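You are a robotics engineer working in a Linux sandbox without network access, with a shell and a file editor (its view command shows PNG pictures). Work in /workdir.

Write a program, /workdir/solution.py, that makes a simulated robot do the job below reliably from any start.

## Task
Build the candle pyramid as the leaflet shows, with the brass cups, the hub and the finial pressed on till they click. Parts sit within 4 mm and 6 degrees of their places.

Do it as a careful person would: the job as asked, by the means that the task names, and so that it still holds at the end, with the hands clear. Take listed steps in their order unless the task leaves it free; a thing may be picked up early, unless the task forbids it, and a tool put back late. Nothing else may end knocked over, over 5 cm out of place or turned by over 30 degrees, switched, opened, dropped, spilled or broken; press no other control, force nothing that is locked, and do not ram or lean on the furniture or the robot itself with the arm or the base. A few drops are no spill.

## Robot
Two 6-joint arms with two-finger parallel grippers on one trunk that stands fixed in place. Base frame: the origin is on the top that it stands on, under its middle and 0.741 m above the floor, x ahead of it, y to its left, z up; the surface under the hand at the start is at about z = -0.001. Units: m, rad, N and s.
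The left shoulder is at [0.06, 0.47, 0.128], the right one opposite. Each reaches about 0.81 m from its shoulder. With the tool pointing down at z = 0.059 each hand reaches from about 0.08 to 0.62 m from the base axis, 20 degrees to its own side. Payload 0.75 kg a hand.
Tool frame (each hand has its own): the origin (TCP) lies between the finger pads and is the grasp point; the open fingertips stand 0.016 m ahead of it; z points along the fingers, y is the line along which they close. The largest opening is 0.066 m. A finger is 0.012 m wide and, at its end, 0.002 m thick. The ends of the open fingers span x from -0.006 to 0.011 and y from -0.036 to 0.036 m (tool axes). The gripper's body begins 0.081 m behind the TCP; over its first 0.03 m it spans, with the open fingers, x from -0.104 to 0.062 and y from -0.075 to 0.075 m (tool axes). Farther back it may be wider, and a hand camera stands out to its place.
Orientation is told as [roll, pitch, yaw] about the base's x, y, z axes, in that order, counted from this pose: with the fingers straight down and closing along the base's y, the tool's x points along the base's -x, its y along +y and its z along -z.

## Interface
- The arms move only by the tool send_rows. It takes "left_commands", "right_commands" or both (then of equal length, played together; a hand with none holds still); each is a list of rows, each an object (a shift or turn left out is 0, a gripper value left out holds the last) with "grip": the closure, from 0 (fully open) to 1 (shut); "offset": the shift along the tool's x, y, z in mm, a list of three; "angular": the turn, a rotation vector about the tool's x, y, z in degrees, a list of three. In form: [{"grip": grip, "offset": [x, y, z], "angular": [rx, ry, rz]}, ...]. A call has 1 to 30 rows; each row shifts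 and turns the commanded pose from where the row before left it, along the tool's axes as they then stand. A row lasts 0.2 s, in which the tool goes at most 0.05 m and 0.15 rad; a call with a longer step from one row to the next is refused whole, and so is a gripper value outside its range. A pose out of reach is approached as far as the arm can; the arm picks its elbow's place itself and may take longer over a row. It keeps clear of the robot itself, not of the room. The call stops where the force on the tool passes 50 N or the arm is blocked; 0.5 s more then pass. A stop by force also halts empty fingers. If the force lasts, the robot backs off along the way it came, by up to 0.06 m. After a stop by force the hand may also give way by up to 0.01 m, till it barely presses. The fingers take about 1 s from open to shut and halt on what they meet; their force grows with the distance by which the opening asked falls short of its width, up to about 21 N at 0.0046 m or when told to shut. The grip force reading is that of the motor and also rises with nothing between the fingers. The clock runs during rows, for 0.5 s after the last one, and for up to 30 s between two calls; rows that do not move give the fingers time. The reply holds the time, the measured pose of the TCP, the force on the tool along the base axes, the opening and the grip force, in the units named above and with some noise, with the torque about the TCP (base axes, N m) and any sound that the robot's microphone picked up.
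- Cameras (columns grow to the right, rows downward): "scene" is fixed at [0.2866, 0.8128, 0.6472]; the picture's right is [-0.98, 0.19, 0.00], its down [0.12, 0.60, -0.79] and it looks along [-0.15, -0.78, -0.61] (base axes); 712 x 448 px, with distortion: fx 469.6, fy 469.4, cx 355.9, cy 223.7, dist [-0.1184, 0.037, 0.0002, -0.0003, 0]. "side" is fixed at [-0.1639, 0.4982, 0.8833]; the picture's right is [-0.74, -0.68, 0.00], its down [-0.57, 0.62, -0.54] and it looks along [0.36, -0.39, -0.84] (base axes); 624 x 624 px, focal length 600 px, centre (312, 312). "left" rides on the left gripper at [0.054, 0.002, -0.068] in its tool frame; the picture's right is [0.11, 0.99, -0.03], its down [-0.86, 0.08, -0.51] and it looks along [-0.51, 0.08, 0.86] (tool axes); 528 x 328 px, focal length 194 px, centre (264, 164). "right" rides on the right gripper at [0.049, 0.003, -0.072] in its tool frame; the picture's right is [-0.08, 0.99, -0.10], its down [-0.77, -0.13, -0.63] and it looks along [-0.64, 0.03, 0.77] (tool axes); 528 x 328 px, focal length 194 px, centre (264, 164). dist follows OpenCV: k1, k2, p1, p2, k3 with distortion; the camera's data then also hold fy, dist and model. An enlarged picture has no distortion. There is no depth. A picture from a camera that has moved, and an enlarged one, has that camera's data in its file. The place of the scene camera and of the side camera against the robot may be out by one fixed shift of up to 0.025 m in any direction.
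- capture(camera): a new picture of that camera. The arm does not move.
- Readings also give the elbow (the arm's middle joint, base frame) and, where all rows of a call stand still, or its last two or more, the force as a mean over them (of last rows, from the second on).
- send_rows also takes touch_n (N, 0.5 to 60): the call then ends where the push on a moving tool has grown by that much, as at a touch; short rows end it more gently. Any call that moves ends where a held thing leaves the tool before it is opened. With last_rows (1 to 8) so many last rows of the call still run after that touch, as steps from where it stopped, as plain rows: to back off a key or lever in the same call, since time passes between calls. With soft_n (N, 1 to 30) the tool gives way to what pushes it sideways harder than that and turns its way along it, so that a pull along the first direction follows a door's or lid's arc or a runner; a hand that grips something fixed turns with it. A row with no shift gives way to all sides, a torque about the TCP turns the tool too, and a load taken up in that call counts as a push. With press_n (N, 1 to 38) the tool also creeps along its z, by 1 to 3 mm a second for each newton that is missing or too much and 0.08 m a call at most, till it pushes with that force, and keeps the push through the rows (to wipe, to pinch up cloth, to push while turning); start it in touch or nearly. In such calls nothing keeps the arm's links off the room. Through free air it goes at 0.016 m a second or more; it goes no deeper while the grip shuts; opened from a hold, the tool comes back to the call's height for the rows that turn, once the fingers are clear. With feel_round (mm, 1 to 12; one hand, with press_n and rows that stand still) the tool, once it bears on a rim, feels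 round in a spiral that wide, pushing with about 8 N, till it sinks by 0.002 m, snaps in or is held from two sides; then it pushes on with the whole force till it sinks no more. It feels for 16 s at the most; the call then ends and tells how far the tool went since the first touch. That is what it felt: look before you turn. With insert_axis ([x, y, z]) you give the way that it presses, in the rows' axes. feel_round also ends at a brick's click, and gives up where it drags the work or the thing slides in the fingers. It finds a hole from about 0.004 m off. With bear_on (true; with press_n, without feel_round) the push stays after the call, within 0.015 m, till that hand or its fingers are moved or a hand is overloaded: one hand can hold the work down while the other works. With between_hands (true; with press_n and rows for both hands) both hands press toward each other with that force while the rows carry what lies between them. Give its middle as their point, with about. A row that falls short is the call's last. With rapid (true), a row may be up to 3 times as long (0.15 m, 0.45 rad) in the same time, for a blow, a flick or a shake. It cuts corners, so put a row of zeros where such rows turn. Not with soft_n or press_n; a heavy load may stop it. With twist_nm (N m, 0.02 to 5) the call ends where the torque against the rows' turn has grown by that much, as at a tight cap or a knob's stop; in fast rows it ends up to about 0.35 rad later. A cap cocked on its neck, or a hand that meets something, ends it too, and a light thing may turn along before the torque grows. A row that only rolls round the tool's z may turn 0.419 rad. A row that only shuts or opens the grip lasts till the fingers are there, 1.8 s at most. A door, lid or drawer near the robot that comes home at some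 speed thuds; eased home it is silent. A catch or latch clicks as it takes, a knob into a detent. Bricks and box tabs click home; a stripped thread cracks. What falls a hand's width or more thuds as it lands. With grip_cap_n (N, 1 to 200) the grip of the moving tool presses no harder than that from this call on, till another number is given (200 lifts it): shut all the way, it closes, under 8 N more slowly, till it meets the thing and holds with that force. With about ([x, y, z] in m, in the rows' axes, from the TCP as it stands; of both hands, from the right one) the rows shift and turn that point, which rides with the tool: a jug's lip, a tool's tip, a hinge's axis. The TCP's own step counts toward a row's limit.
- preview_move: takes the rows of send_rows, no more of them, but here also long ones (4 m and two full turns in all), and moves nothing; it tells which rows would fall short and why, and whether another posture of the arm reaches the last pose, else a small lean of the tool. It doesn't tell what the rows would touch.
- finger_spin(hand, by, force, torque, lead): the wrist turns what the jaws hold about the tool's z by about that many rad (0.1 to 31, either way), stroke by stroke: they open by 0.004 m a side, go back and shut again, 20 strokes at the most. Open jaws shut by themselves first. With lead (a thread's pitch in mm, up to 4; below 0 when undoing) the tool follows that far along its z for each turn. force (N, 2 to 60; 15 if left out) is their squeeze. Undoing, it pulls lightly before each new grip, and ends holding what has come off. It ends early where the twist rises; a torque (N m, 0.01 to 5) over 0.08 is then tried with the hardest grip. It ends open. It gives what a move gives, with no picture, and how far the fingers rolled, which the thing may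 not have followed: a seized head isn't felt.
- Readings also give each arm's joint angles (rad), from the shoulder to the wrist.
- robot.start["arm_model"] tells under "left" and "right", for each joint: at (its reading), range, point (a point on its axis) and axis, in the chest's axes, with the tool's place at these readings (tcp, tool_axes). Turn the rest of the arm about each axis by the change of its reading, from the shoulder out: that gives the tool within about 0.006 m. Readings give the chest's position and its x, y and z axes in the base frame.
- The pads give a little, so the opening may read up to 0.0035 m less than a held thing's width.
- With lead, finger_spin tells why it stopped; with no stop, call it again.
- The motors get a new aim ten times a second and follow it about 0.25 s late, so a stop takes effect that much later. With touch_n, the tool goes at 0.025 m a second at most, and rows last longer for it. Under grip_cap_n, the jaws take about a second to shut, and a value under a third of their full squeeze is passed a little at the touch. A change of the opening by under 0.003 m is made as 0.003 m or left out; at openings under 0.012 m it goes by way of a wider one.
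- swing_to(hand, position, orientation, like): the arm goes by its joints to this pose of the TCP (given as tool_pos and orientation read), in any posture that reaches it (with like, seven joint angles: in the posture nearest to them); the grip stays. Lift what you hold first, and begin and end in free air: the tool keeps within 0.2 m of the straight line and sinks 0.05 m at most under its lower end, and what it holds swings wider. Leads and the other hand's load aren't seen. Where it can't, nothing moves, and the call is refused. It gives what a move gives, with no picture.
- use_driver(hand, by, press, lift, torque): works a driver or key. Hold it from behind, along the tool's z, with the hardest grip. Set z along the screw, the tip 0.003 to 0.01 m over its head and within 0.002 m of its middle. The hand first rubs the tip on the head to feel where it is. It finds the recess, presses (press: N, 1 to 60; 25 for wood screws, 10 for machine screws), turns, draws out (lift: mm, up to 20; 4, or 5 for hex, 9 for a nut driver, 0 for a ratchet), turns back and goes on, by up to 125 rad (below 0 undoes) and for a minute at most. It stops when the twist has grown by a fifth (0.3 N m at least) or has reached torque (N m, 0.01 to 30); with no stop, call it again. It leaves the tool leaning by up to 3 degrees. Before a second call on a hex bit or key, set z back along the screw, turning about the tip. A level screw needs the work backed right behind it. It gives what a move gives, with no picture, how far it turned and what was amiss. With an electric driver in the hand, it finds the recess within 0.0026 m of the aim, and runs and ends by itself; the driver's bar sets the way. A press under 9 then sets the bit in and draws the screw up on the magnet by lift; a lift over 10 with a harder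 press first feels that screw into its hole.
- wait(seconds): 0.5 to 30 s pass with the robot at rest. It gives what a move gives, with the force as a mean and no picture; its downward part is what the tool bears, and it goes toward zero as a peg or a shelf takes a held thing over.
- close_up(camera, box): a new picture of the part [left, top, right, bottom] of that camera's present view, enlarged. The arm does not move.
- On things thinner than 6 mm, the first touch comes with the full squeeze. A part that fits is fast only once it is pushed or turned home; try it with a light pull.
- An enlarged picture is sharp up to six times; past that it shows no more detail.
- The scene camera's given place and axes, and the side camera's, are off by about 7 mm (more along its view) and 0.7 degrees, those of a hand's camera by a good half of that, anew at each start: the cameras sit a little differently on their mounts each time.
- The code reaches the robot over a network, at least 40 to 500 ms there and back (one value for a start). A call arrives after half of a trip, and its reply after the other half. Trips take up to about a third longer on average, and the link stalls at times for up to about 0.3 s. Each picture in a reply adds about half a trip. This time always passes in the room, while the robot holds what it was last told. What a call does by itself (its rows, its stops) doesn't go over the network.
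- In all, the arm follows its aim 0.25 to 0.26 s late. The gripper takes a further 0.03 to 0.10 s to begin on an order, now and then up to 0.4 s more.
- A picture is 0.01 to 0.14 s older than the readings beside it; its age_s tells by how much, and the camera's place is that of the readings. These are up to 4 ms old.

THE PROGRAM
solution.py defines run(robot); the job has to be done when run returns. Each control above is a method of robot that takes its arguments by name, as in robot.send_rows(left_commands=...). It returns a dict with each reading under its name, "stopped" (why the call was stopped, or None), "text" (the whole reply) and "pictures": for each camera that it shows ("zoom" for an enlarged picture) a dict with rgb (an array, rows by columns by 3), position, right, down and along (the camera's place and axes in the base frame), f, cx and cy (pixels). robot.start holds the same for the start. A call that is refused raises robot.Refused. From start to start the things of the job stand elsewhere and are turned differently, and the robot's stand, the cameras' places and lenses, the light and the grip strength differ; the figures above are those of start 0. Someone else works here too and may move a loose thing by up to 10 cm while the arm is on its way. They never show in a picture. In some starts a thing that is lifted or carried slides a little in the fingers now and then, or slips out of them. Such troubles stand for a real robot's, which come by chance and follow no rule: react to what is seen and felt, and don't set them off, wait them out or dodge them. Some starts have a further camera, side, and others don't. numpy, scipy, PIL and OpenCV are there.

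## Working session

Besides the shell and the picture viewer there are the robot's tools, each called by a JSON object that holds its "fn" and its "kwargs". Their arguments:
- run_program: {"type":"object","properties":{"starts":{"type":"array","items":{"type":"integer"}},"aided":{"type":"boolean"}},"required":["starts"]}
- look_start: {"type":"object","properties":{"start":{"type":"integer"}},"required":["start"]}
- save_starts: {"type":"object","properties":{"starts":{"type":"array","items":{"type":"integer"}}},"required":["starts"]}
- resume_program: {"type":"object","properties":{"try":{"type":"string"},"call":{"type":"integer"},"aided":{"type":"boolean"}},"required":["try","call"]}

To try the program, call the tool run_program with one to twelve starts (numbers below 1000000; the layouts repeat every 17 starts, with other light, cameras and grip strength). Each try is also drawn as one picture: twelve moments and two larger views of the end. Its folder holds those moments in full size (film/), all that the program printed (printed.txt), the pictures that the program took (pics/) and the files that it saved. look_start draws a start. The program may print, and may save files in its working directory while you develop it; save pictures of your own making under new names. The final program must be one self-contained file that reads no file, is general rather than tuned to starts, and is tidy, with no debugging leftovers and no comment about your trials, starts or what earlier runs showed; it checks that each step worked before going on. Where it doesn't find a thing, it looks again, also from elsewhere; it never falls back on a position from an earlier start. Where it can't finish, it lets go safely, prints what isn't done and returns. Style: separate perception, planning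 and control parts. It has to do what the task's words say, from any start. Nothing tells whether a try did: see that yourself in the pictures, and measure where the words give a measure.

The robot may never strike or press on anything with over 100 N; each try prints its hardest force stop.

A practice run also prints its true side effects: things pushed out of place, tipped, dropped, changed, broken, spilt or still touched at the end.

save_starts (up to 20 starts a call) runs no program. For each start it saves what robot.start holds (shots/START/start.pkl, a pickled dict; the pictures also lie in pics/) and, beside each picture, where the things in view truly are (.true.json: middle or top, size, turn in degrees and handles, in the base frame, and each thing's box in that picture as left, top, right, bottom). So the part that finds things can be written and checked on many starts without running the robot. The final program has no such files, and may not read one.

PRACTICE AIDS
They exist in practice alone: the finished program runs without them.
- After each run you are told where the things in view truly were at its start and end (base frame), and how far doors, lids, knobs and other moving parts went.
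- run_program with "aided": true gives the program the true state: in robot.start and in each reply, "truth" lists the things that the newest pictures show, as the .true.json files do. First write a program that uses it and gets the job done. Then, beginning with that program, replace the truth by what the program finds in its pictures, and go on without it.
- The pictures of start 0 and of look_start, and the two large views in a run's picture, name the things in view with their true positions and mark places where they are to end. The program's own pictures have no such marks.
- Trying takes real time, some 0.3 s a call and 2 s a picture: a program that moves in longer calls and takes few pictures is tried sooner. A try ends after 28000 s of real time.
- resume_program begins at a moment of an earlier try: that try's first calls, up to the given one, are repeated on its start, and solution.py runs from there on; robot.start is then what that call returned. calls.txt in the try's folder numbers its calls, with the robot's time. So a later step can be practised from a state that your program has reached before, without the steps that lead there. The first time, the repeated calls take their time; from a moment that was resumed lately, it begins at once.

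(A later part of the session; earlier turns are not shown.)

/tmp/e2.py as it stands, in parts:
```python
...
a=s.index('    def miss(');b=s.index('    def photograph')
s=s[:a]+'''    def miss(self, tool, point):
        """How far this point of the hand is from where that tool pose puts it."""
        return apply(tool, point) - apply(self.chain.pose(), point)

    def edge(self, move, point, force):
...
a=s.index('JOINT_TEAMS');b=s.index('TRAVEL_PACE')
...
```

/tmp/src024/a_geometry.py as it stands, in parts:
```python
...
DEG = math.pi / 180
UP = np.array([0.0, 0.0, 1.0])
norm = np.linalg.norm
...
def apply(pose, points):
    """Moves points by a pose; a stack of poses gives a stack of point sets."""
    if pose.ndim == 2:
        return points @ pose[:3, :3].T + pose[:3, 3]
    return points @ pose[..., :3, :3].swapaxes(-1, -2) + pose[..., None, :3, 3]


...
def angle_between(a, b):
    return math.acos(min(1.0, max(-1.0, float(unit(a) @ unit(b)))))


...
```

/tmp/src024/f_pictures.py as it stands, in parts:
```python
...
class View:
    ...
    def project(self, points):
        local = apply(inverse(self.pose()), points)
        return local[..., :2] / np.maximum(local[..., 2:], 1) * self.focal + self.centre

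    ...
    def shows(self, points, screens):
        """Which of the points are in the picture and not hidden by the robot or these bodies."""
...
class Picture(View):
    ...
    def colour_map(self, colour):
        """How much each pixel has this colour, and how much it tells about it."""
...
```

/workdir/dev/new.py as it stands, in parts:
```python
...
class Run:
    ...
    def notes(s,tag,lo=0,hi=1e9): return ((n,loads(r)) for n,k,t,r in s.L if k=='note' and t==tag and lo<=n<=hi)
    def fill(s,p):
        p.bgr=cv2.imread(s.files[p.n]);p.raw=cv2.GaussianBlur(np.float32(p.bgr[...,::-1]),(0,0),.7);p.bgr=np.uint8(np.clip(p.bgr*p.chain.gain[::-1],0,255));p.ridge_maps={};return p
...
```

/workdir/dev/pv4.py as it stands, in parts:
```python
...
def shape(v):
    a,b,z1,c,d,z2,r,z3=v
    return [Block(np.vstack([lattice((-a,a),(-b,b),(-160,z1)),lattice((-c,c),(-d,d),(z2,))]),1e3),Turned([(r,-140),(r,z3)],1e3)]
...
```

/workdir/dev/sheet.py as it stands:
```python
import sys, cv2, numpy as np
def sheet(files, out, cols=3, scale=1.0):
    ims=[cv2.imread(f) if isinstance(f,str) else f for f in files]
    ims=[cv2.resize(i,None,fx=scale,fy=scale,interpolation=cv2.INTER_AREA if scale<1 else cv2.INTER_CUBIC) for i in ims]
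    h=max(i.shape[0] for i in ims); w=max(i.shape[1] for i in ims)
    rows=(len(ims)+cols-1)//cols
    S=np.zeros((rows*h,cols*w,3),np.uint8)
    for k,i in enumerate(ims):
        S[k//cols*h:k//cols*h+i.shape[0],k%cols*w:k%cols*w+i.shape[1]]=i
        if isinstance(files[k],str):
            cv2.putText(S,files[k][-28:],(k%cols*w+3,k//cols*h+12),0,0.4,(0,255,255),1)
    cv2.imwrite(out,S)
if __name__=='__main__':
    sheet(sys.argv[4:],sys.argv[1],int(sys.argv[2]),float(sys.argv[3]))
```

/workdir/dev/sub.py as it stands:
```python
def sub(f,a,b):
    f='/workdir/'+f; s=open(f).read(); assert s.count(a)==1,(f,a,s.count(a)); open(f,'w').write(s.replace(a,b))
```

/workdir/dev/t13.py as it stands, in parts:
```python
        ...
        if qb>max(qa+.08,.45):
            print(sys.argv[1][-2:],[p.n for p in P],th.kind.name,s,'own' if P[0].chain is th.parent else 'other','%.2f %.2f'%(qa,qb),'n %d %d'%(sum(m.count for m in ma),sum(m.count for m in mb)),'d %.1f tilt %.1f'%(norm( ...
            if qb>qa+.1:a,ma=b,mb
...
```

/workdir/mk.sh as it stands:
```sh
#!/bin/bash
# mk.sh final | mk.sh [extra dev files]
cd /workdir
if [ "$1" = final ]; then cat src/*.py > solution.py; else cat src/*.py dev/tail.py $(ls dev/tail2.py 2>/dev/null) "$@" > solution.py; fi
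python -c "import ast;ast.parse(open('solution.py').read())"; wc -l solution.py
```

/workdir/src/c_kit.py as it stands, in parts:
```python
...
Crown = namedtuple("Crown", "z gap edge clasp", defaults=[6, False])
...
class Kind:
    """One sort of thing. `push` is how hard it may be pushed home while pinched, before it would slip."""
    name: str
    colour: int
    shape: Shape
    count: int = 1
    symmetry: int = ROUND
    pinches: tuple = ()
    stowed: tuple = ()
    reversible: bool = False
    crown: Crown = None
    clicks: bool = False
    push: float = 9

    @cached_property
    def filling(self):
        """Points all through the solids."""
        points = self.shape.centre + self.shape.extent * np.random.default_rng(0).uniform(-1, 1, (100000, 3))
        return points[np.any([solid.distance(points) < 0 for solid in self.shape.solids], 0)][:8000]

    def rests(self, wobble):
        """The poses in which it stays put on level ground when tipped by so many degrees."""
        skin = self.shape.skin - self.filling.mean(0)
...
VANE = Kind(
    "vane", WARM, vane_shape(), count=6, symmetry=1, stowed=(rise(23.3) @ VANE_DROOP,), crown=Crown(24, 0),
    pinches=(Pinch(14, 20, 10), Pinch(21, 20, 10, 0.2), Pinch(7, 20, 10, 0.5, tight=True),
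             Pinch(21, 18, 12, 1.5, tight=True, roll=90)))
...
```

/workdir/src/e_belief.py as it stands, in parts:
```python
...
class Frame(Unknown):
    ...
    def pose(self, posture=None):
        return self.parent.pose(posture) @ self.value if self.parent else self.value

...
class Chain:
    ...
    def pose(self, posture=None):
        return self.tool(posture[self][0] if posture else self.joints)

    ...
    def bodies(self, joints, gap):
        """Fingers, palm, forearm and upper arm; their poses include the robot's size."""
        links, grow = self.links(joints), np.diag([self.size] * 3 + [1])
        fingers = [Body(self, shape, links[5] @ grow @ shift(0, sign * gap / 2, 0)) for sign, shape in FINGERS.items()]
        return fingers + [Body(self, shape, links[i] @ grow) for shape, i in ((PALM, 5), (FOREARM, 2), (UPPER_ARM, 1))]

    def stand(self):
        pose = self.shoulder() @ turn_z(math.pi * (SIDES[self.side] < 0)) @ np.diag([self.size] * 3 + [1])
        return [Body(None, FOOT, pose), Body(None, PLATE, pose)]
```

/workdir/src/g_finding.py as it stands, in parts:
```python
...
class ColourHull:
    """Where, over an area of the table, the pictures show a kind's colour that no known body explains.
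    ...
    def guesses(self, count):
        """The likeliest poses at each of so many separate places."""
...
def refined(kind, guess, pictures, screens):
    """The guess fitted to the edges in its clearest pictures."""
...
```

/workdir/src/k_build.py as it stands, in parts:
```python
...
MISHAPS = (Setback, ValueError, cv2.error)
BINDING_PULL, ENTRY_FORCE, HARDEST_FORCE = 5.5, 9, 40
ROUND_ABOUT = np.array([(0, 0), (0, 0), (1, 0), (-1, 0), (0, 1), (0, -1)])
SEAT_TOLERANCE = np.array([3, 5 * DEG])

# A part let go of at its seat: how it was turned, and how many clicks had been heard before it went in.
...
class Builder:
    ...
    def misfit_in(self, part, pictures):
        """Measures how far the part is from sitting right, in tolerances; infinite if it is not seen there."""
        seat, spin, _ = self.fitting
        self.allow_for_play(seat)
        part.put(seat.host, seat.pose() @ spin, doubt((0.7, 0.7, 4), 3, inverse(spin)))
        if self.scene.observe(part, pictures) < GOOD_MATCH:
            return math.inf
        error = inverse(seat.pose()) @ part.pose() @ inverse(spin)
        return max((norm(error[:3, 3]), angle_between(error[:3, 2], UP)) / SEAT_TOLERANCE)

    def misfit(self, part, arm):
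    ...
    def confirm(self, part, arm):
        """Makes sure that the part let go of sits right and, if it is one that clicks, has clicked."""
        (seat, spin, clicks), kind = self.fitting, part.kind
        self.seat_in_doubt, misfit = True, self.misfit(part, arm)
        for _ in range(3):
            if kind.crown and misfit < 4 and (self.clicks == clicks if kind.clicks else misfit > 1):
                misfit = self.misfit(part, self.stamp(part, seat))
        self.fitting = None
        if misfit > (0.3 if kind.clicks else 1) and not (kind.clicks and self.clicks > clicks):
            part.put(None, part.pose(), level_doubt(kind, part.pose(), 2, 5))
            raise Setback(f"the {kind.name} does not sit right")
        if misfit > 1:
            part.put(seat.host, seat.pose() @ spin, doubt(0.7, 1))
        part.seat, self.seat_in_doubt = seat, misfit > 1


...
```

```bash
cd /workdir && grep -v -e File -e '\^' runs/026_start40/debug.txt | sed 's/  */ /g' | cut -c1-110 | head -70
```

```text
 STAMP 623
 see cup [629] q=0.88 moved [0.7 0.6 0.1] tilt 2.5 turn 0.7
 edge 633 0 [ 0.5 -0.9 -2.5] -> [ 0.4 -2.1 -23.3] [-0.7 0.3 -0.1] F [0 2 0]
 edge 634 0 [ 0.3 -1.5 -2.5] -> [ -0.3 -1. -19.3] [-0.5 0.6 -0.3] F [1 3 2]
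 edge 635 0 [-0.2 -0.7 -2.5] -> [ -0. -0.1 -17. ] [-0.5 0.7 -0.3] F [1 2 1]
 edge 636 0 [-0. -0. -2.5] -> [ -0.3 -0.6 -16.1] [-0.7 0.7 -0.3] F [2 3 2]
 edge 637 0 [-0.2 -0.4 -2.5] -> [ 0. 0.4 -14.4] [-0.7 0.7 -0.3] F [1 2 1]
 edge 638 0 [ 0. 0.3 -2.5] -> [ -0.3 -0.5 -14.5] [-0.9 0.9 -0.2] F [0 2 2]
 edge 639 0 [-0.2 -0.4 -2.5] -> [ -0.6 -0.7 -13.1] [-1.1 1. -0.2] F [0 1 1]
 edge 640 0 [-0.4 -0.5 -2.5] -> [ -0.3 -0. -10.4] [-1.1 1. -0.1] F [1 1 1]
 edge 641 0 [-0.2 -0. -2.5] -> [-0.5 -0.4 -8.3] [-1.1 1. -0.1] F [0 1 2]
 edge 642 0 [-0.3 -0.3 -2.5] -> [ 0.1 0.7 -5.8] [-1. 1. -0.] F [2 1 2]
 edge 643 0 [ 0.1 0.5 -2.5] -> [-0.1 0.4 -2.6] [-1. 0.9 -0. ] F [0 0 1]
 edge 644 0 [-0. 0.3 -2.5] -> [-0.2 0.4 -1.4] [-1.1 1. 0. ] F [1 0 1]
 edge 645 0 [-0.1 0.3 -1.9] -> [ 0.1 -0.5 0.6] [-1.3 0.8 0.1] F [0 0 2]
 sink 632 +13 left -0.6 z 20.6 [ 0.1 -0.5] F 2
 gap 646 right nominal 18.6
 edge 647 0 [ 0.6 -0.4 -2.5] -> [ 0.8 -0.6 -10.2] [-1.3 0.8 0.1] F [-2 0 4]
 edge 648 0 [ 0.6 -0.4 -2.5] -> [ 0.8 -0.6 -10.2] [-1.2 0.9 -0. ] F [-2 0 8]
 edge 649 4 [ 0.5 -0.4 -0. ] -> [ 0.4 -0.7 -9.8] [-1.1 1.7 -0.5] F [-2 0 13]
 edge 650 4 [ 0.3 -0.5 -0.4] -> [ 0.3 -0.7 -9.8] [-1.1 1.7 -0.5] F [-2 0 15]
 edge 651 4 [ 0.2 -0.5 -0. ] -> [-0. -0.7 -9.5] [-1.2 1.8 -0.5] F [-1 -1 21]
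 edge 652 4 [-0. -0.5 -0.3] -> [-0.1 -0.8 -9.5] [-1.1 2.1 -0.5] F [-1 2 22]
 edge 653 4 [-0.1 -0.5 -0. ] -> [-0.3 -0.8 -9.4] [-1.2 2.1 -0.6] F [ 0 4 26]
 edge 654 4 [-0.2 -0.5 -0.1] -> [-0.4 -0.7 -9.3] [-1.2 2.4 -0.7] F [-1 5 32]
 edge 655 4 [-0.3 -0.5 -0.1] -> [-0.4 -0.7 -9.2] [-1.2 2.4 -0.7] F [ 0 4 33]
 edge 656 4 [-0.3 -0.5 -0. ] -> [-0.4 -0.6 -9.2] [-1.2 2.4 -0.7] F [ 2 6 36]
 edge 657 4 [-0.3 -0.2 -0. ] -> [-0.3 -0.7 -9. ] [-1.3 2.4 -0.8] F [ 1 5 41]
 sink 646 +11 left 9.0 z 19.2 [-0.3 -0.7] F 41
 see cup [662] q=0.92 moved [0.1 0.6 0.6] tilt 0.8 turn 0.8
 misfit 0.20363055785939085
 see cup [665, 669] q=0.91 moved [0.3 0.4 0.4] tilt 0.9 turn 0.9
 misfit 0.16970948919091464
 STAMP 669
 see cup [675] q=0.88 moved [-0. -0.3 0.2] tilt 4.1 turn 0.3
 edge 679 0 [-0.9 0. -2.5] -> [ -0.6 0.7 -18.1] [ 0.3 0.2 -0.3] F [ 0 -1 1]
 edge 680 0 [-0.4 0.5 -2.5] -> [ 0. -0.1 -15.9] [ 0.4 0.2 -0.3] F [0 0 1]
 edge 681 0 [ 0. -0.1 -2.5] -> [ 0. -0.4 -13.1] [ 0.3 0.1 -0.3] F [1 0 2]
 edge 682 0 [ 0. -0.2 -2.5] -> [ 1. 0.8 -10.8] [ 0.7 -0.1 -0.1] F [0 0 2]
 edge 683 0 [ 0.7 0.6 -2.5] -> [ 0.8 0.2 -9.1] [0.5 0. 0. ] F [ 0 -1 2]
 edge 684 0 [ 0.6 0.2 -2.5] -> [ 0.7 1.2 -6.9] [0.5 0. 0.1] F [1 0 2]
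 edge 685 0 [ 0.5 0.8 -2.5] -> [-1.5 -0.5 -3.9] [ 0.2 0.5 -0.4] F [ 1 -1 1]
 edge 686 0 [-1.1 -0.3 -2.5] -> [-1. -0.9 -1.3] [ 0.2 0.5 -0.4] F [ 0 -1 2]
 edge 687 0 [-0.7 -0.6 -1.8] -> [-0.2 -0.3 0.9] [ 0.2 0.2 -0.1] F [ 0 -1 2]
 sink 678 +9 left -0.9 z 20.9 [-0.2 -0.3] F 2
 gap 688 left nominal 18.2
 edge 689 0 [ 0.4 -0.1 -2.5] -> [ 0.5 -0.1 -9.8] [ 0.4 0.2 -0.2] F [-2 2 8]
 edge 690 4 [ 0.4 -0.1 0. ] -> [ 0.4 -0. -9.7] [ 0.5 0.3 -0.2] F [-1 2 10]
 edge 691 4 [ 0.3 -0. -0.1] -> [ 0.6 0.1 -9.4] [ 0.5 0.3 -0.1] F [-2 2 12]
 edge 692 4 [ 0.4 0. -0.3] -> [ 0.3 0.2 -8.9] [ 0.4 0.4 -0.1] F [-2 2 17]
 edge 693 4 [ 0.2 0.1 -0.5] -> [ 0.1 0.5 -8.5] [ 0.3 0.3 -0.1] F [-2 2 21]
 edge 694 4 [ 0. 0.3 -0.4] -> [ 0.1 0.6 -8.4] [ 0.4 0.5 -0.1] F [-2 -1 21]
 edge 695 4 [ 0. 0.4 -0.1] -> [ 0.1 0.6 -8.3] [ 0.2 0.7 -0.1] F [ 0 0 31]
 edge 696 4 [ 0.1 0.4 -0.1] -> [ 0.1 0.7 -8.3] [ 0.3 0.8 -0.1] F [ 0 -1 30]
 edge 697 4 [ 0. 0.5 -0. ] -> [ 0.2 0.7 -8.2] [ 0.3 0.7 -0.1] F [-1 0 37]
 edge 698 4 [ 0.1 0.5 -0.1] -> [ 0.1 0.7 -8.2] [ 0.3 0.9 -0.1] F [ 0 -3 36]
 edge 699 4 [ 0.1 0.5 -0. ] -> [ 0.2 0.7 -8.1] [ 0.3 1. -0. ] F [ 1 -5 38]
 edge 700 4 [ 0.1 0.5 -0.1] -> [ 0.2 0.7 -8.1] [ 0.3 1. -0.1] F [-1 -1 40]
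 STOP 701 stopped in row 2 (left hand): the force on the tool passed its limit at 55 N (the readings are from 
 Traceback (most recent call last):
 try: (_G.get('_dev_run') or _run)(_robot)
 if '_dev_go' in _G: return _dev_go(b)
 arm=b.stamp(part,part.seat)
 f = getattr(cls, name); setattr(cls, name, lambda *a, **k: g(f, *a, **k))
 print(' STAMP', _robot.n); return f(s, *a)
 arm.sink(above(seat.pose(), -10), point, 2.5, HARDEST_FORCE if part.kind.clicks else ENTRY_FORCE)
 f = getattr(cls, name); setattr(cls, name, lambda *a, **k: g(f, *a, **k))
 _goal[0] = tool; n = _robot.n; r = f(s, tool, point, *a, **k); print(' sink', n, '+%d' % (_robot.n - n), 'lef
 self.edge(np.r_[steering, 0] - drop * way, point, push)
 f = getattr(cls, name); setattr(cls, name, lambda *a, **k: g(f, *a, **k))
```

```bash
cd /workdir && python - <<'E'
import sys;sys.path.insert(0,'dev')
from sub import sub
sub('src/k_build.py','HARDEST_FORCE = 5.5, 9, 40','HARDEST_FORCE = 5.5, 9, 35')
sub('src/k_build.py','SEAT_TOLERANCE = np.array([3, 5 * DEG])\n','')
sub('src/k_build.py','''        return max((norm(error[:3, 3]), angle_between(error[:3, 2], UP)) / SEAT_TOLERANCE)
''','''        return max(norm(error[:3, 3]) / 2.5, angle_between(error[:3, 2], UP) / DEG / part.kind.lean)
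''')
sub('src/c_kit.py','''    """One sort of thing. `push` is how hard it may be pushed home while pinched, before it would slip."""
''','''    """One sort of thing.

    `push` is how hard it may be pushed home while pinched, `lean` by how many degrees it may lean in its seat.
    """
''')
sub('src/c_kit.py','''    push: float = 9
''','''    push: float = 9
    lean: float = 3
''')
sub('src/c_kit.py','crown=Crown(24, 0),\n','crown=Crown(24, 0), lean=5,\n')
sub('src/k_build.py','''            if kind.crown and misfit < 4 and (self.clicks == clicks if kind.clicks else misfit > 1):
''','''            if kind.crown and misfit < 5 and (misfit > 1 or kind.clicks and self.clicks == clicks):
''')
sub('src/k_build.py','misfit > (0.3 if kind.clicks else 1)','misfit > (0.4 if kind.clicks else 1)')
E
grep -n -e finds -e Trying runs/024_start40/debug.txt | head -20 | cut -c1-170; cat dev/t9.py
```

```text
1:   finds base 7 [(385, 62, 31, 2)]
27:   finds leaflet 150 [(594, 90, 130, 30)]
28:   finds tray 150 [(311, 322, 9, 0), (392, -189, 9, 1)]
29:   finds turntable 150 [(375, 313, 89, 0)]
30:   finds vane 150 [(392, -125, 36, 4), (421, -246, 36, 4), (472, -233, 36, 4), (523, -221, 36, 3), (444, -113, 35, 4), (495, -101, 36, 4)]
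31:   finds hub 150 [(320, -215, 35, 0)]
32:   finds beam 150 [(210, -202, 14, 13)]
33:   finds pillar 150 [(374, 410, 75, 180), (378, 236, 75, 0)]
34:   finds candle 150 [(263, 233, 41, 0), (262, 291, 41, 0), (260, 350, 41, 1), (259, 408, 41, 1)]
35:   finds finial 150 [(191, -294, 7, 89)]
36:   finds cup 150 [(151, 248, 14, 5), (49, 234, 13, 3), (141, 322, 11, 45)]
37:Trying again, as a cup is not to be seen.
38:   finds cup 204 [(156, 155, 13, 109)]
40:   finds turntable 213 [(340, 345, 89, 1)]
42:   finds turntable 223 [(344, 356, 90, 0)]
from new import *
R=Run(sys.argv[1]);want=[int(x) for x in sys.argv[2:]];ims={}
for n,(S,th,P,q) in R.notes('observed',min(want),max(want)+12):
    for p in P:
        if p.n in want and (th.kind.name==os.environ.get('K',th.kind.name)):
            R.fill(p);B=[Body(t,t.kind.shape,t.pose(p.posture)) for t in S.things if not t.lost]
            p.bgr=np.uint8(255*(p.bgr/255)**.6)
            ims[p.n]=draw(p,[b for b in B if b.owner is th],B,1.5,'%s q %.2f'%(p.chain.side,q))
sheet([ims[k] for k in sorted(ims)],'/workdir/view/t6.png',2,1)
```

```bash
cd /workdir/dev && cat > t14.py <<'E'
"""t14.py RUN call kind x y z: crops of the pictures used by finds round a place"""
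from new import *
R=Run(sys.argv[1]);n=int(sys.argv[2]);at=np.array(sys.argv[4:7],float)
m,(S,kind,P,a,k,r)=[x for x in R.notes('finds',n,n) if x[1][1].name==sys.argv[3]][0]
P=[R.fill(p) for p in P];ims=[]
for p in P:
    u=p.project(at[None])[0]
    if (u>0).all() and (u<p.size).all():
        s=p.focal/norm(p.pose()[:3,3]-at);M=np.array([[4/s,0,130-u[0]*4/s],[0,4/s,130-u[1]*4/s]])
        im=cv2.warpAffine(p.bgr,M,(260,260),flags=cv2.INTER_CUBIC);cv2.putText(im,'%d %s'%(p.n,p.shows(at[None],S.bodies())),(3,14),0,.45,(0,255,255),1)
        l,t=p.colour_map(kind.colour);ims+=[im,cv2.warpAffine(np.uint8(255*np.dstack([1-t,l*t,l*t])),M,(260,260))]
sheet(ims,'/workdir/view/t6.png',6,1)
scr=S.bodies(*a[2]);stands=[b for c in S.chains for b in c.stand()]
for g in ColourHull(kind,P,a[0],scr+stands,S.surveyed).guesses(16):
    f=max((refined(kind,x,P,scr) for x in g),key=lambda f:f.score);print('%.2f %.2f'%(g[0].score,f.score),apply(f.pose,kind.shape.centre).round(),round(angle_between(f.pose[:3,2],UP)/DEG))
E
python t14.py 024_start40 150 cup 156 155 13
```

```text
0.90 0.84 [151. 248.  12.] 4
0.90 0.84 [ 49. 233.  13.] 2
0.80 0.64 [141. 322.  11.] 45
0.75 0.58 [156. 155.  13.] 107
0.53 0.21 [176. 539.  14.] 45
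0.51 0.14 [ -24. -344.   14.] 45
0.48 0.22 [263. 408.  26.] 175
0.47 0.11 [227. 533.  10.] 42
0.46 0.19 [266. 351.  33.] 47
0.46 0.21 [267. 235.  27.] 44
0.45 0.06 [198. 543.  14.] 51
0.44 0.21 [264. 293.  34.] 105
0.44 0.07 [253. 535.  16.] 41
0.44 0.07 [ -21. -323.   21.] 109
0.38 0.10 [ -23. -296.   10.] 54
0.36 0.39 [155. 244.  19.] 6
```

View /workdir/view/t6.png

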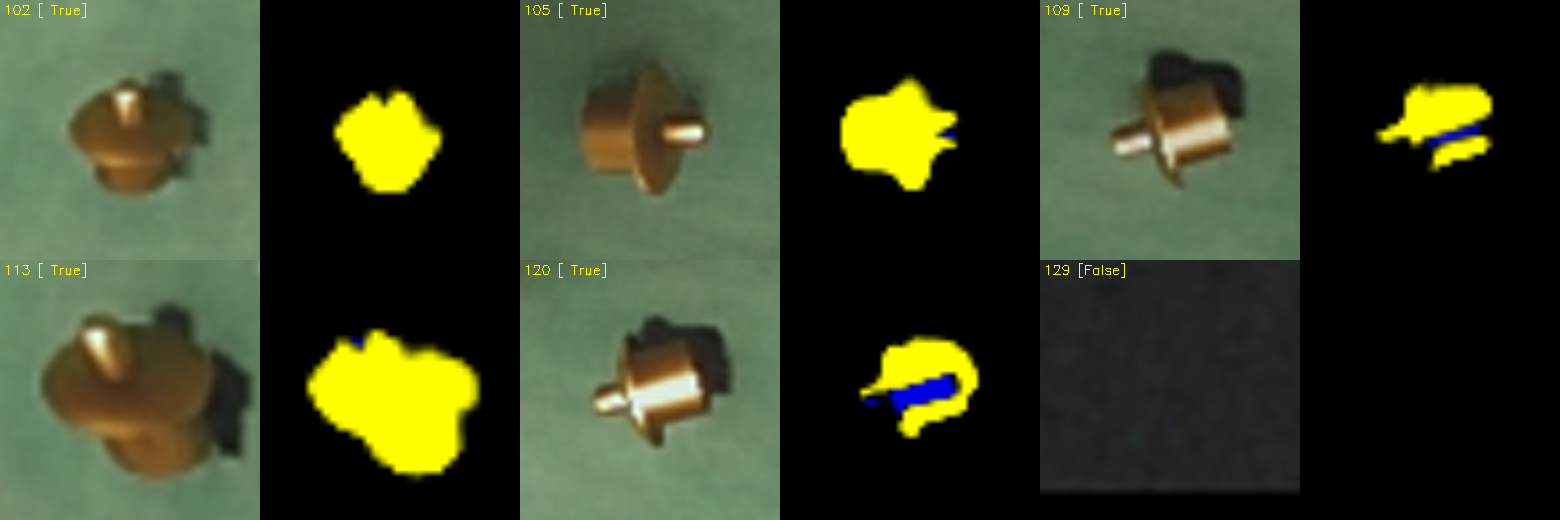

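```bash
cd /workdir/dev && cat mock.py && ls scenes && cat why.py
```

```text
"""mock.py LAYOUT...: whole build with a kinematic robot and perfect sight"""
from new import *
import new,time,traceback
class Refused(Exception):pass
class Mock:
    Refused=Refused
    def __init__(s,B):
        s.B=B;s.C={a.side:link_poses(a.chain.joints-sag(a.chain.joints))[-1] for a in B.arms};s.gap=dict(left=66,right=66);s.n=0;s.t=0;s.width=0;s.floor=None;s.F=0
    def pose(s,h):
        j=joints_for(s.C[h]);return shift(*shoulder_of(h))@link_poses(j+sag(j))[-1]
    def reply(s,heard=None):
        r=dict(stopped=None,heard=heard,text='');s.n+=1
        for h in SIDES:
            T=s.pose(h);r[h+'_tool_pos']=T[:3,3]/1000;r[h+'_orientation']=Rotation.from_matrix((T@FINGERS_DOWN)[:3,:3]).as_euler('xyz');r[h+'_finger_gap']=s.gap[h]/1000;r[h+'_contact_force']=[0,0,0]
        return r
    def send_rows(s,**k):
        (n,rows),=k.items();h=n[:-9];s.t+=.9+.2*len(rows)
        for r in rows:
            assert norm(r['offset'])<=50 and norm(r['angular'])*DEG<=.15
            s.C[h]=s.C[h]@nudge(np.r_[r['offset'],np.array(r['angular'])*DEG])
            if 'grip' in r:s.gap[h]=s.width if r['grip']==1 else 66*(1-r['grip'])
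        return s.reply('snap' if s.F>20 and dice.random()<(.1 if s.F<30 else .6) else None)
    def swing_to(s,hand,position,orientation,like):
        s.C[hand]=read_tool({hand+'_orientation':orientation,hand+'_tool_pos':position},hand);s.t+=1;return s.reply()
    def capture(s,camera,box=None):
        c=s.B.arms[camera=='right'].chain;T=s.pose(camera)@c.bracket;s.n+=1;s.t+=.5
        d=dict(c.lens,position=T[:3,3]/1000,right=T[:3,0],down=T[:3,1],along=T[:3,2]);return dict(pictures={camera:d,'zoom':d})
    close_up=capture
new.FRICTION_LEAD=FRICTION_LEAD*0
Scene.observe=lambda s,t,p:.9
Scene.spread=lambda s,a,b:dice.uniform(.4,.9)
Scene.respin=lambda *a:None
@new._wrap(Builder,'pick')
def _(f,s,part,arm,m): M.width=m.pinch.width/arm.chain.size-1;return f(s,part,arm,m)
@new._wrap(Arm,'sink')
def _(f,s,t,p,st,lim=TOUCH,**k): M.F=lim;r=f(s,t,p,st,lim,**k);M.F=0;return r
@new._wrap(Builder,'stamp')
def _(f,s,part,seat): a=f(s,part,seat);o.append('[%s%d]'%(a.side[0],angle_between(a.chain.pose()[:3,2],-UP)/DEG));return a
@new._wrap(Builder,'fit_in')
def _(f,s,part,arm,*a): o.append(part.kind.name[:3]+arm.side[0].upper());return f(s,part,arm,*a)
@new._wrap(Builder,'set_down')
def _(f,s,part,arm,*a): o.append('>%d,%d'%tuple(a[0][:2,3]) if os.environ.get('V') else '>');return f(s,part,arm,*a)
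@new._wrap(Space,'detour')
def _(f,s,*a): t=time.time();r=f(s,*a);o.append('~%s(%.0fs)'%(len(r) if r else 'X',time.time()-t));return r
def make(lay):
    global M,o
    L=loads(open(f'scenes/{lay}.pkl','rb').read());B=Builder.__new__(Builder);B.lookout=L;B.scene=L.scene;B.arms=L.arms;B.seat_in_doubt=False;B.fitting=None;M=Mock(B);o=[]
    new._upgrade(B.scene)
    for a in B.arms:a.robot=M;a.bearing=0;a.in_step=False;a.clicks=0;a.trail=[]
    return B
new.print=lambda *a:o.append('!'+a[0][17:40].replace(' ','_'))
if __name__=='__main__':
  for lay in sys.argv[1:]:
    B=make(lay);t=time.time();B.lookout.calibrate=B.lookout.survey=int
    try:B.build();B.lookout.park()
    except Exception:print(traceback.format_exc()[-100:])
    print(lay,'calls',M.n,'sim %d s cpu %d'%(M.t,time.time()-t),*o,flush=True)
0.pkl
1.pkl
17.pkl
2.pkl
21.pkl
23.pkl
25.pkl
26.pkl
27.pkl
28.pkl
3.pkl
30.pkl
31.pkl
32.pkl
33.pkl
4.pkl
5.pkl
6.pkl
7.pkl
8.pkl
"""why.py SCENE...: which loose parts cannot be picked, and the best clearances"""
from mock import *
def limit(S,t,b):
    c=S.chains[b[2]=='r'];o=[]
    for i,(_,sh,p) in enumerate(c.bodies(np.array(b[5]),b[6])[:3]):
        P=apply(p,sh.skin);o+=[(round(float(P[:,2].min()),1),'table',i)]+[(round(float(s.distance(apply(inverse(q),P)).min()),1),w.kind.name if w else 'stand',i) for w,s,q in S.bodies(t)+c.stand()]
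    return b[7],[x for x in sorted(o)[:3:2]]
for lay in sys.argv[1:]:
    B=make(lay);S=B.scene
    for t in S.things:
        if not t.kind.pinches or t.kind in(VANE,CANDLE):continue
        best=[]
        for c in S.chains:
            sp=Space(S,c,t)
            for g in grips_of(t.kind,c):
                T=t.pose()@like_turns(t.kind)@g.pose;ok=np.isfinite(awkwardness(c,T,lift_for(t.kind),1));T=T[ok]
                if not len(T):continue
                J=c.solve(T);gap=open_gap(c,g.pinch);r=sp.clearance(J,gap);gr=guard_room(J,gap);a=awkwardness(c,T,lift_for(t.kind))
                best+=[(round(min(r[i],10) - 5*np.isinf(a[i]),1),round(gr[i]),c.side[0],round(angle_between(T[i,:3,2],-UP)/DEG),bool(np.isfinite(a[i])),J[i].tolist(),gap,g.pinch[:3]) for i in range(len(T))]
        best.sort(reverse=True)
        if not best or best[0][0]<2: print(lay,t.kind.name,(t.centre()/c.size).round(),round(angle_between(t.pose()[:3,2],UP)/DEG),sum(b[0]>.7 and b[4] for b in best),[(float(b[0]),*b[1:4],limit(S,t,b)) for b in best[:1]])
```

```bash
cd /workdir/dev && cat > savescenes.py <<'E'
from new import *
for d in sorted(glob.glob(f'/workdir/runs/{sys.argv[1]}_start*')):
    R=Run(d.split('/')[-1]);b=[r for m,k,t,r in R.L if k=='note' and t=='survey']
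    if b: open('scenes/%s.pkl'%d.split('start')[-1],'wb').write(b[-1])
E
python savescenes.py 024; export OMP_NUM_THREADS=1 OPENBLAS_NUM_THREADS=1; time (echo 35 36 37 38 39 40 41 42 45 46 47 48 2 4 8 21 25 31 | V=1 timeout 560 xargs -P 2 -n 1 python mock.py | sed 's/ tur[LR] pil[LR] pil[LR]//; s/can[LR] //g')
```

```text
36 calls 1062 sim 2118 s cpu 30 beaR cupL [r0] cupL ~5(0s) ~5(0s) cupL cupL [l19] hubR [l0] vanR vanR vanR vanR vanR >22,-203 vanL finR [l9]
35 calls 1073 sim 2107 s cpu 30 beaR ~4(0s) cupL ~5(0s) [r19] [r19] cupL [l19] cupL cupL ~5(0s) hubR [l10] vanR ~5(0s) vanR vanR vanR vanR >125,191 ~3(0s) vanL finR [l20]
38 calls 1157 sim 2157 s cpu 26 beaL ~3(0s) ~3(0s) cupL [l19] cupL [l9] cupL [l10] cupL [l19] hubR [l0] vanR vanR >74,-204 vanL >74,-204 vanL >230,176 vanL >74,-204 vanL finR [l0]
37 calls 970 sim 1887 s cpu 27 ~3(0s) beaR ~3(0s) ~5(0s) cupL cupL cupL [l20] cupL hubR [r0] vanR vanR vanR vanR vanR vanR finR [l9]
40 calls 1162 sim 2185 s cpu 30 beaR cupL [l30] cupL [l19] cupL [l20] >204,144 cupL [l19] hubR vanR vanR >104,-189 vanL >104,-189 vanL >114,-156 vanL >114,-156 vanL finR [l9]
39 calls 1108 sim 2138 s cpu 37 beaL cupL cupL [l0] cupL [l0] cupL [l0] hubR vanR vanR vanR >54,-171 ~6(0s) vanL >54,-171 vanL >44,-204 vanL >421,-411 finR [l10]
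41 calls 1046 sim 1972 s cpu 28 beaR ~3(0s) >135,-64 cupR [r20] cupL [l20] cupL [l19] cupL [l19] hubR [r9] vanR vanR vanR vanR vanR vanR ~6(0s) finR [l10]
42 calls 1106 sim 2108 s cpu 36 beaR ~5(0s) cupR [r20] cupL [l19] cupL [l20] >398,436 cupL [l19] >150,-4 hubR vanR vanR vanR vanR vanR vanR >113,-185 finR [r10]
45 calls 1130 sim 2146 s cpu 31 beaR cupL [r19] cupL [l19] >158,198 cupL [l20] cupL [l19] hubR [l0] vanR vanR vanR vanR >170,176 vanL >180,209 vanL >388,-456 finR [l9]
46 calls 1119 sim 2160 s cpu 28 beaR cupR [r20] cupL [r20] cupL cupL [l20] >150,-4 >150,-4 hubR [r10] vanR vanR vanR vanR >104,-9 vanL >180,209 vanL finR [r20]
47 calls 980 sim 1873 s cpu 30 beaR ~5(0s) cupL [r19] cupL cupL cupL [l19] hubR [r0] vanR vanR vanR vanR vanR vanR finR [l0]
48 calls 991 sim 1846 s cpu 30 beaR ~6(0s) cupL cupL [l19] cupL [l20] cupL hubR [r10] vanR vanR vanR vanR >369,-381 vanR vanR finR [l0]
4 calls 1137 sim 2144 s cpu 30 turL ~5(0s) pilL ~5(0s) pilL beaL cupL [l19] cupL [l9] cupL [l10] cupL [l19] ~5(0s) hubR [l0] vanR vanR >145,55 vanL >74,-204 vanL >74,-204 vanL >74,-204 vanL finR [l0]
2 calls 1099 sim 2150 s cpu 42 beaR cupL [r0] cupL ~6(0s) cupL [l20] cupL [l19] hubR vanR vanR vanR vanR >22,-203 vanL >14,-238 vanL ~4(0s) >405,-386 finR [l10]
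21 calls 1105 sim 2160 s cpu 30 beaL ~6(0s) cupL [l19] cupL [r9] cupL cupL [l19] hubR ~3(0s) vanR vanR vanR >74,-204 ~3(0s) vanL >74,-204 ~3(0s) vanL >230,176 vanL finR [l0]
8 calls 1057 sim 2063 s cpu 37 ~5(0s) beaR cupR [r19] cupL cupL >398,436 cupL >150,-4 ~4(0s) hubR vanR vanR vanR vanR vanR vanR >66,-184 ~4(0s) finR [r10]
31 calls 974 sim 1814 s cpu 30 beaR ~13(1s) cupL [l20] cupL ~4(0s) [l20] cupL cupL hubR [r9] vanR vanR vanR vanR vanR vanR finR [l0]
25 calls 1115 sim 2138 s cpu 36 beaR ~5(0s) cupR [r20] cupL [l19] cupL [l20] >398,436 cupL [l19] >150,-4 hubR vanR vanR vanR vanR vanR vanR >465,-401 finR [r10]
real	4m51.470s
user	9m35.383s
sys	0m2.093s
```

```bash
cd /workdir && ./mk.sh && rm -rf /tmp/src027 && cp -r src /tmp/src027
```

```text
2372 solution.py
```

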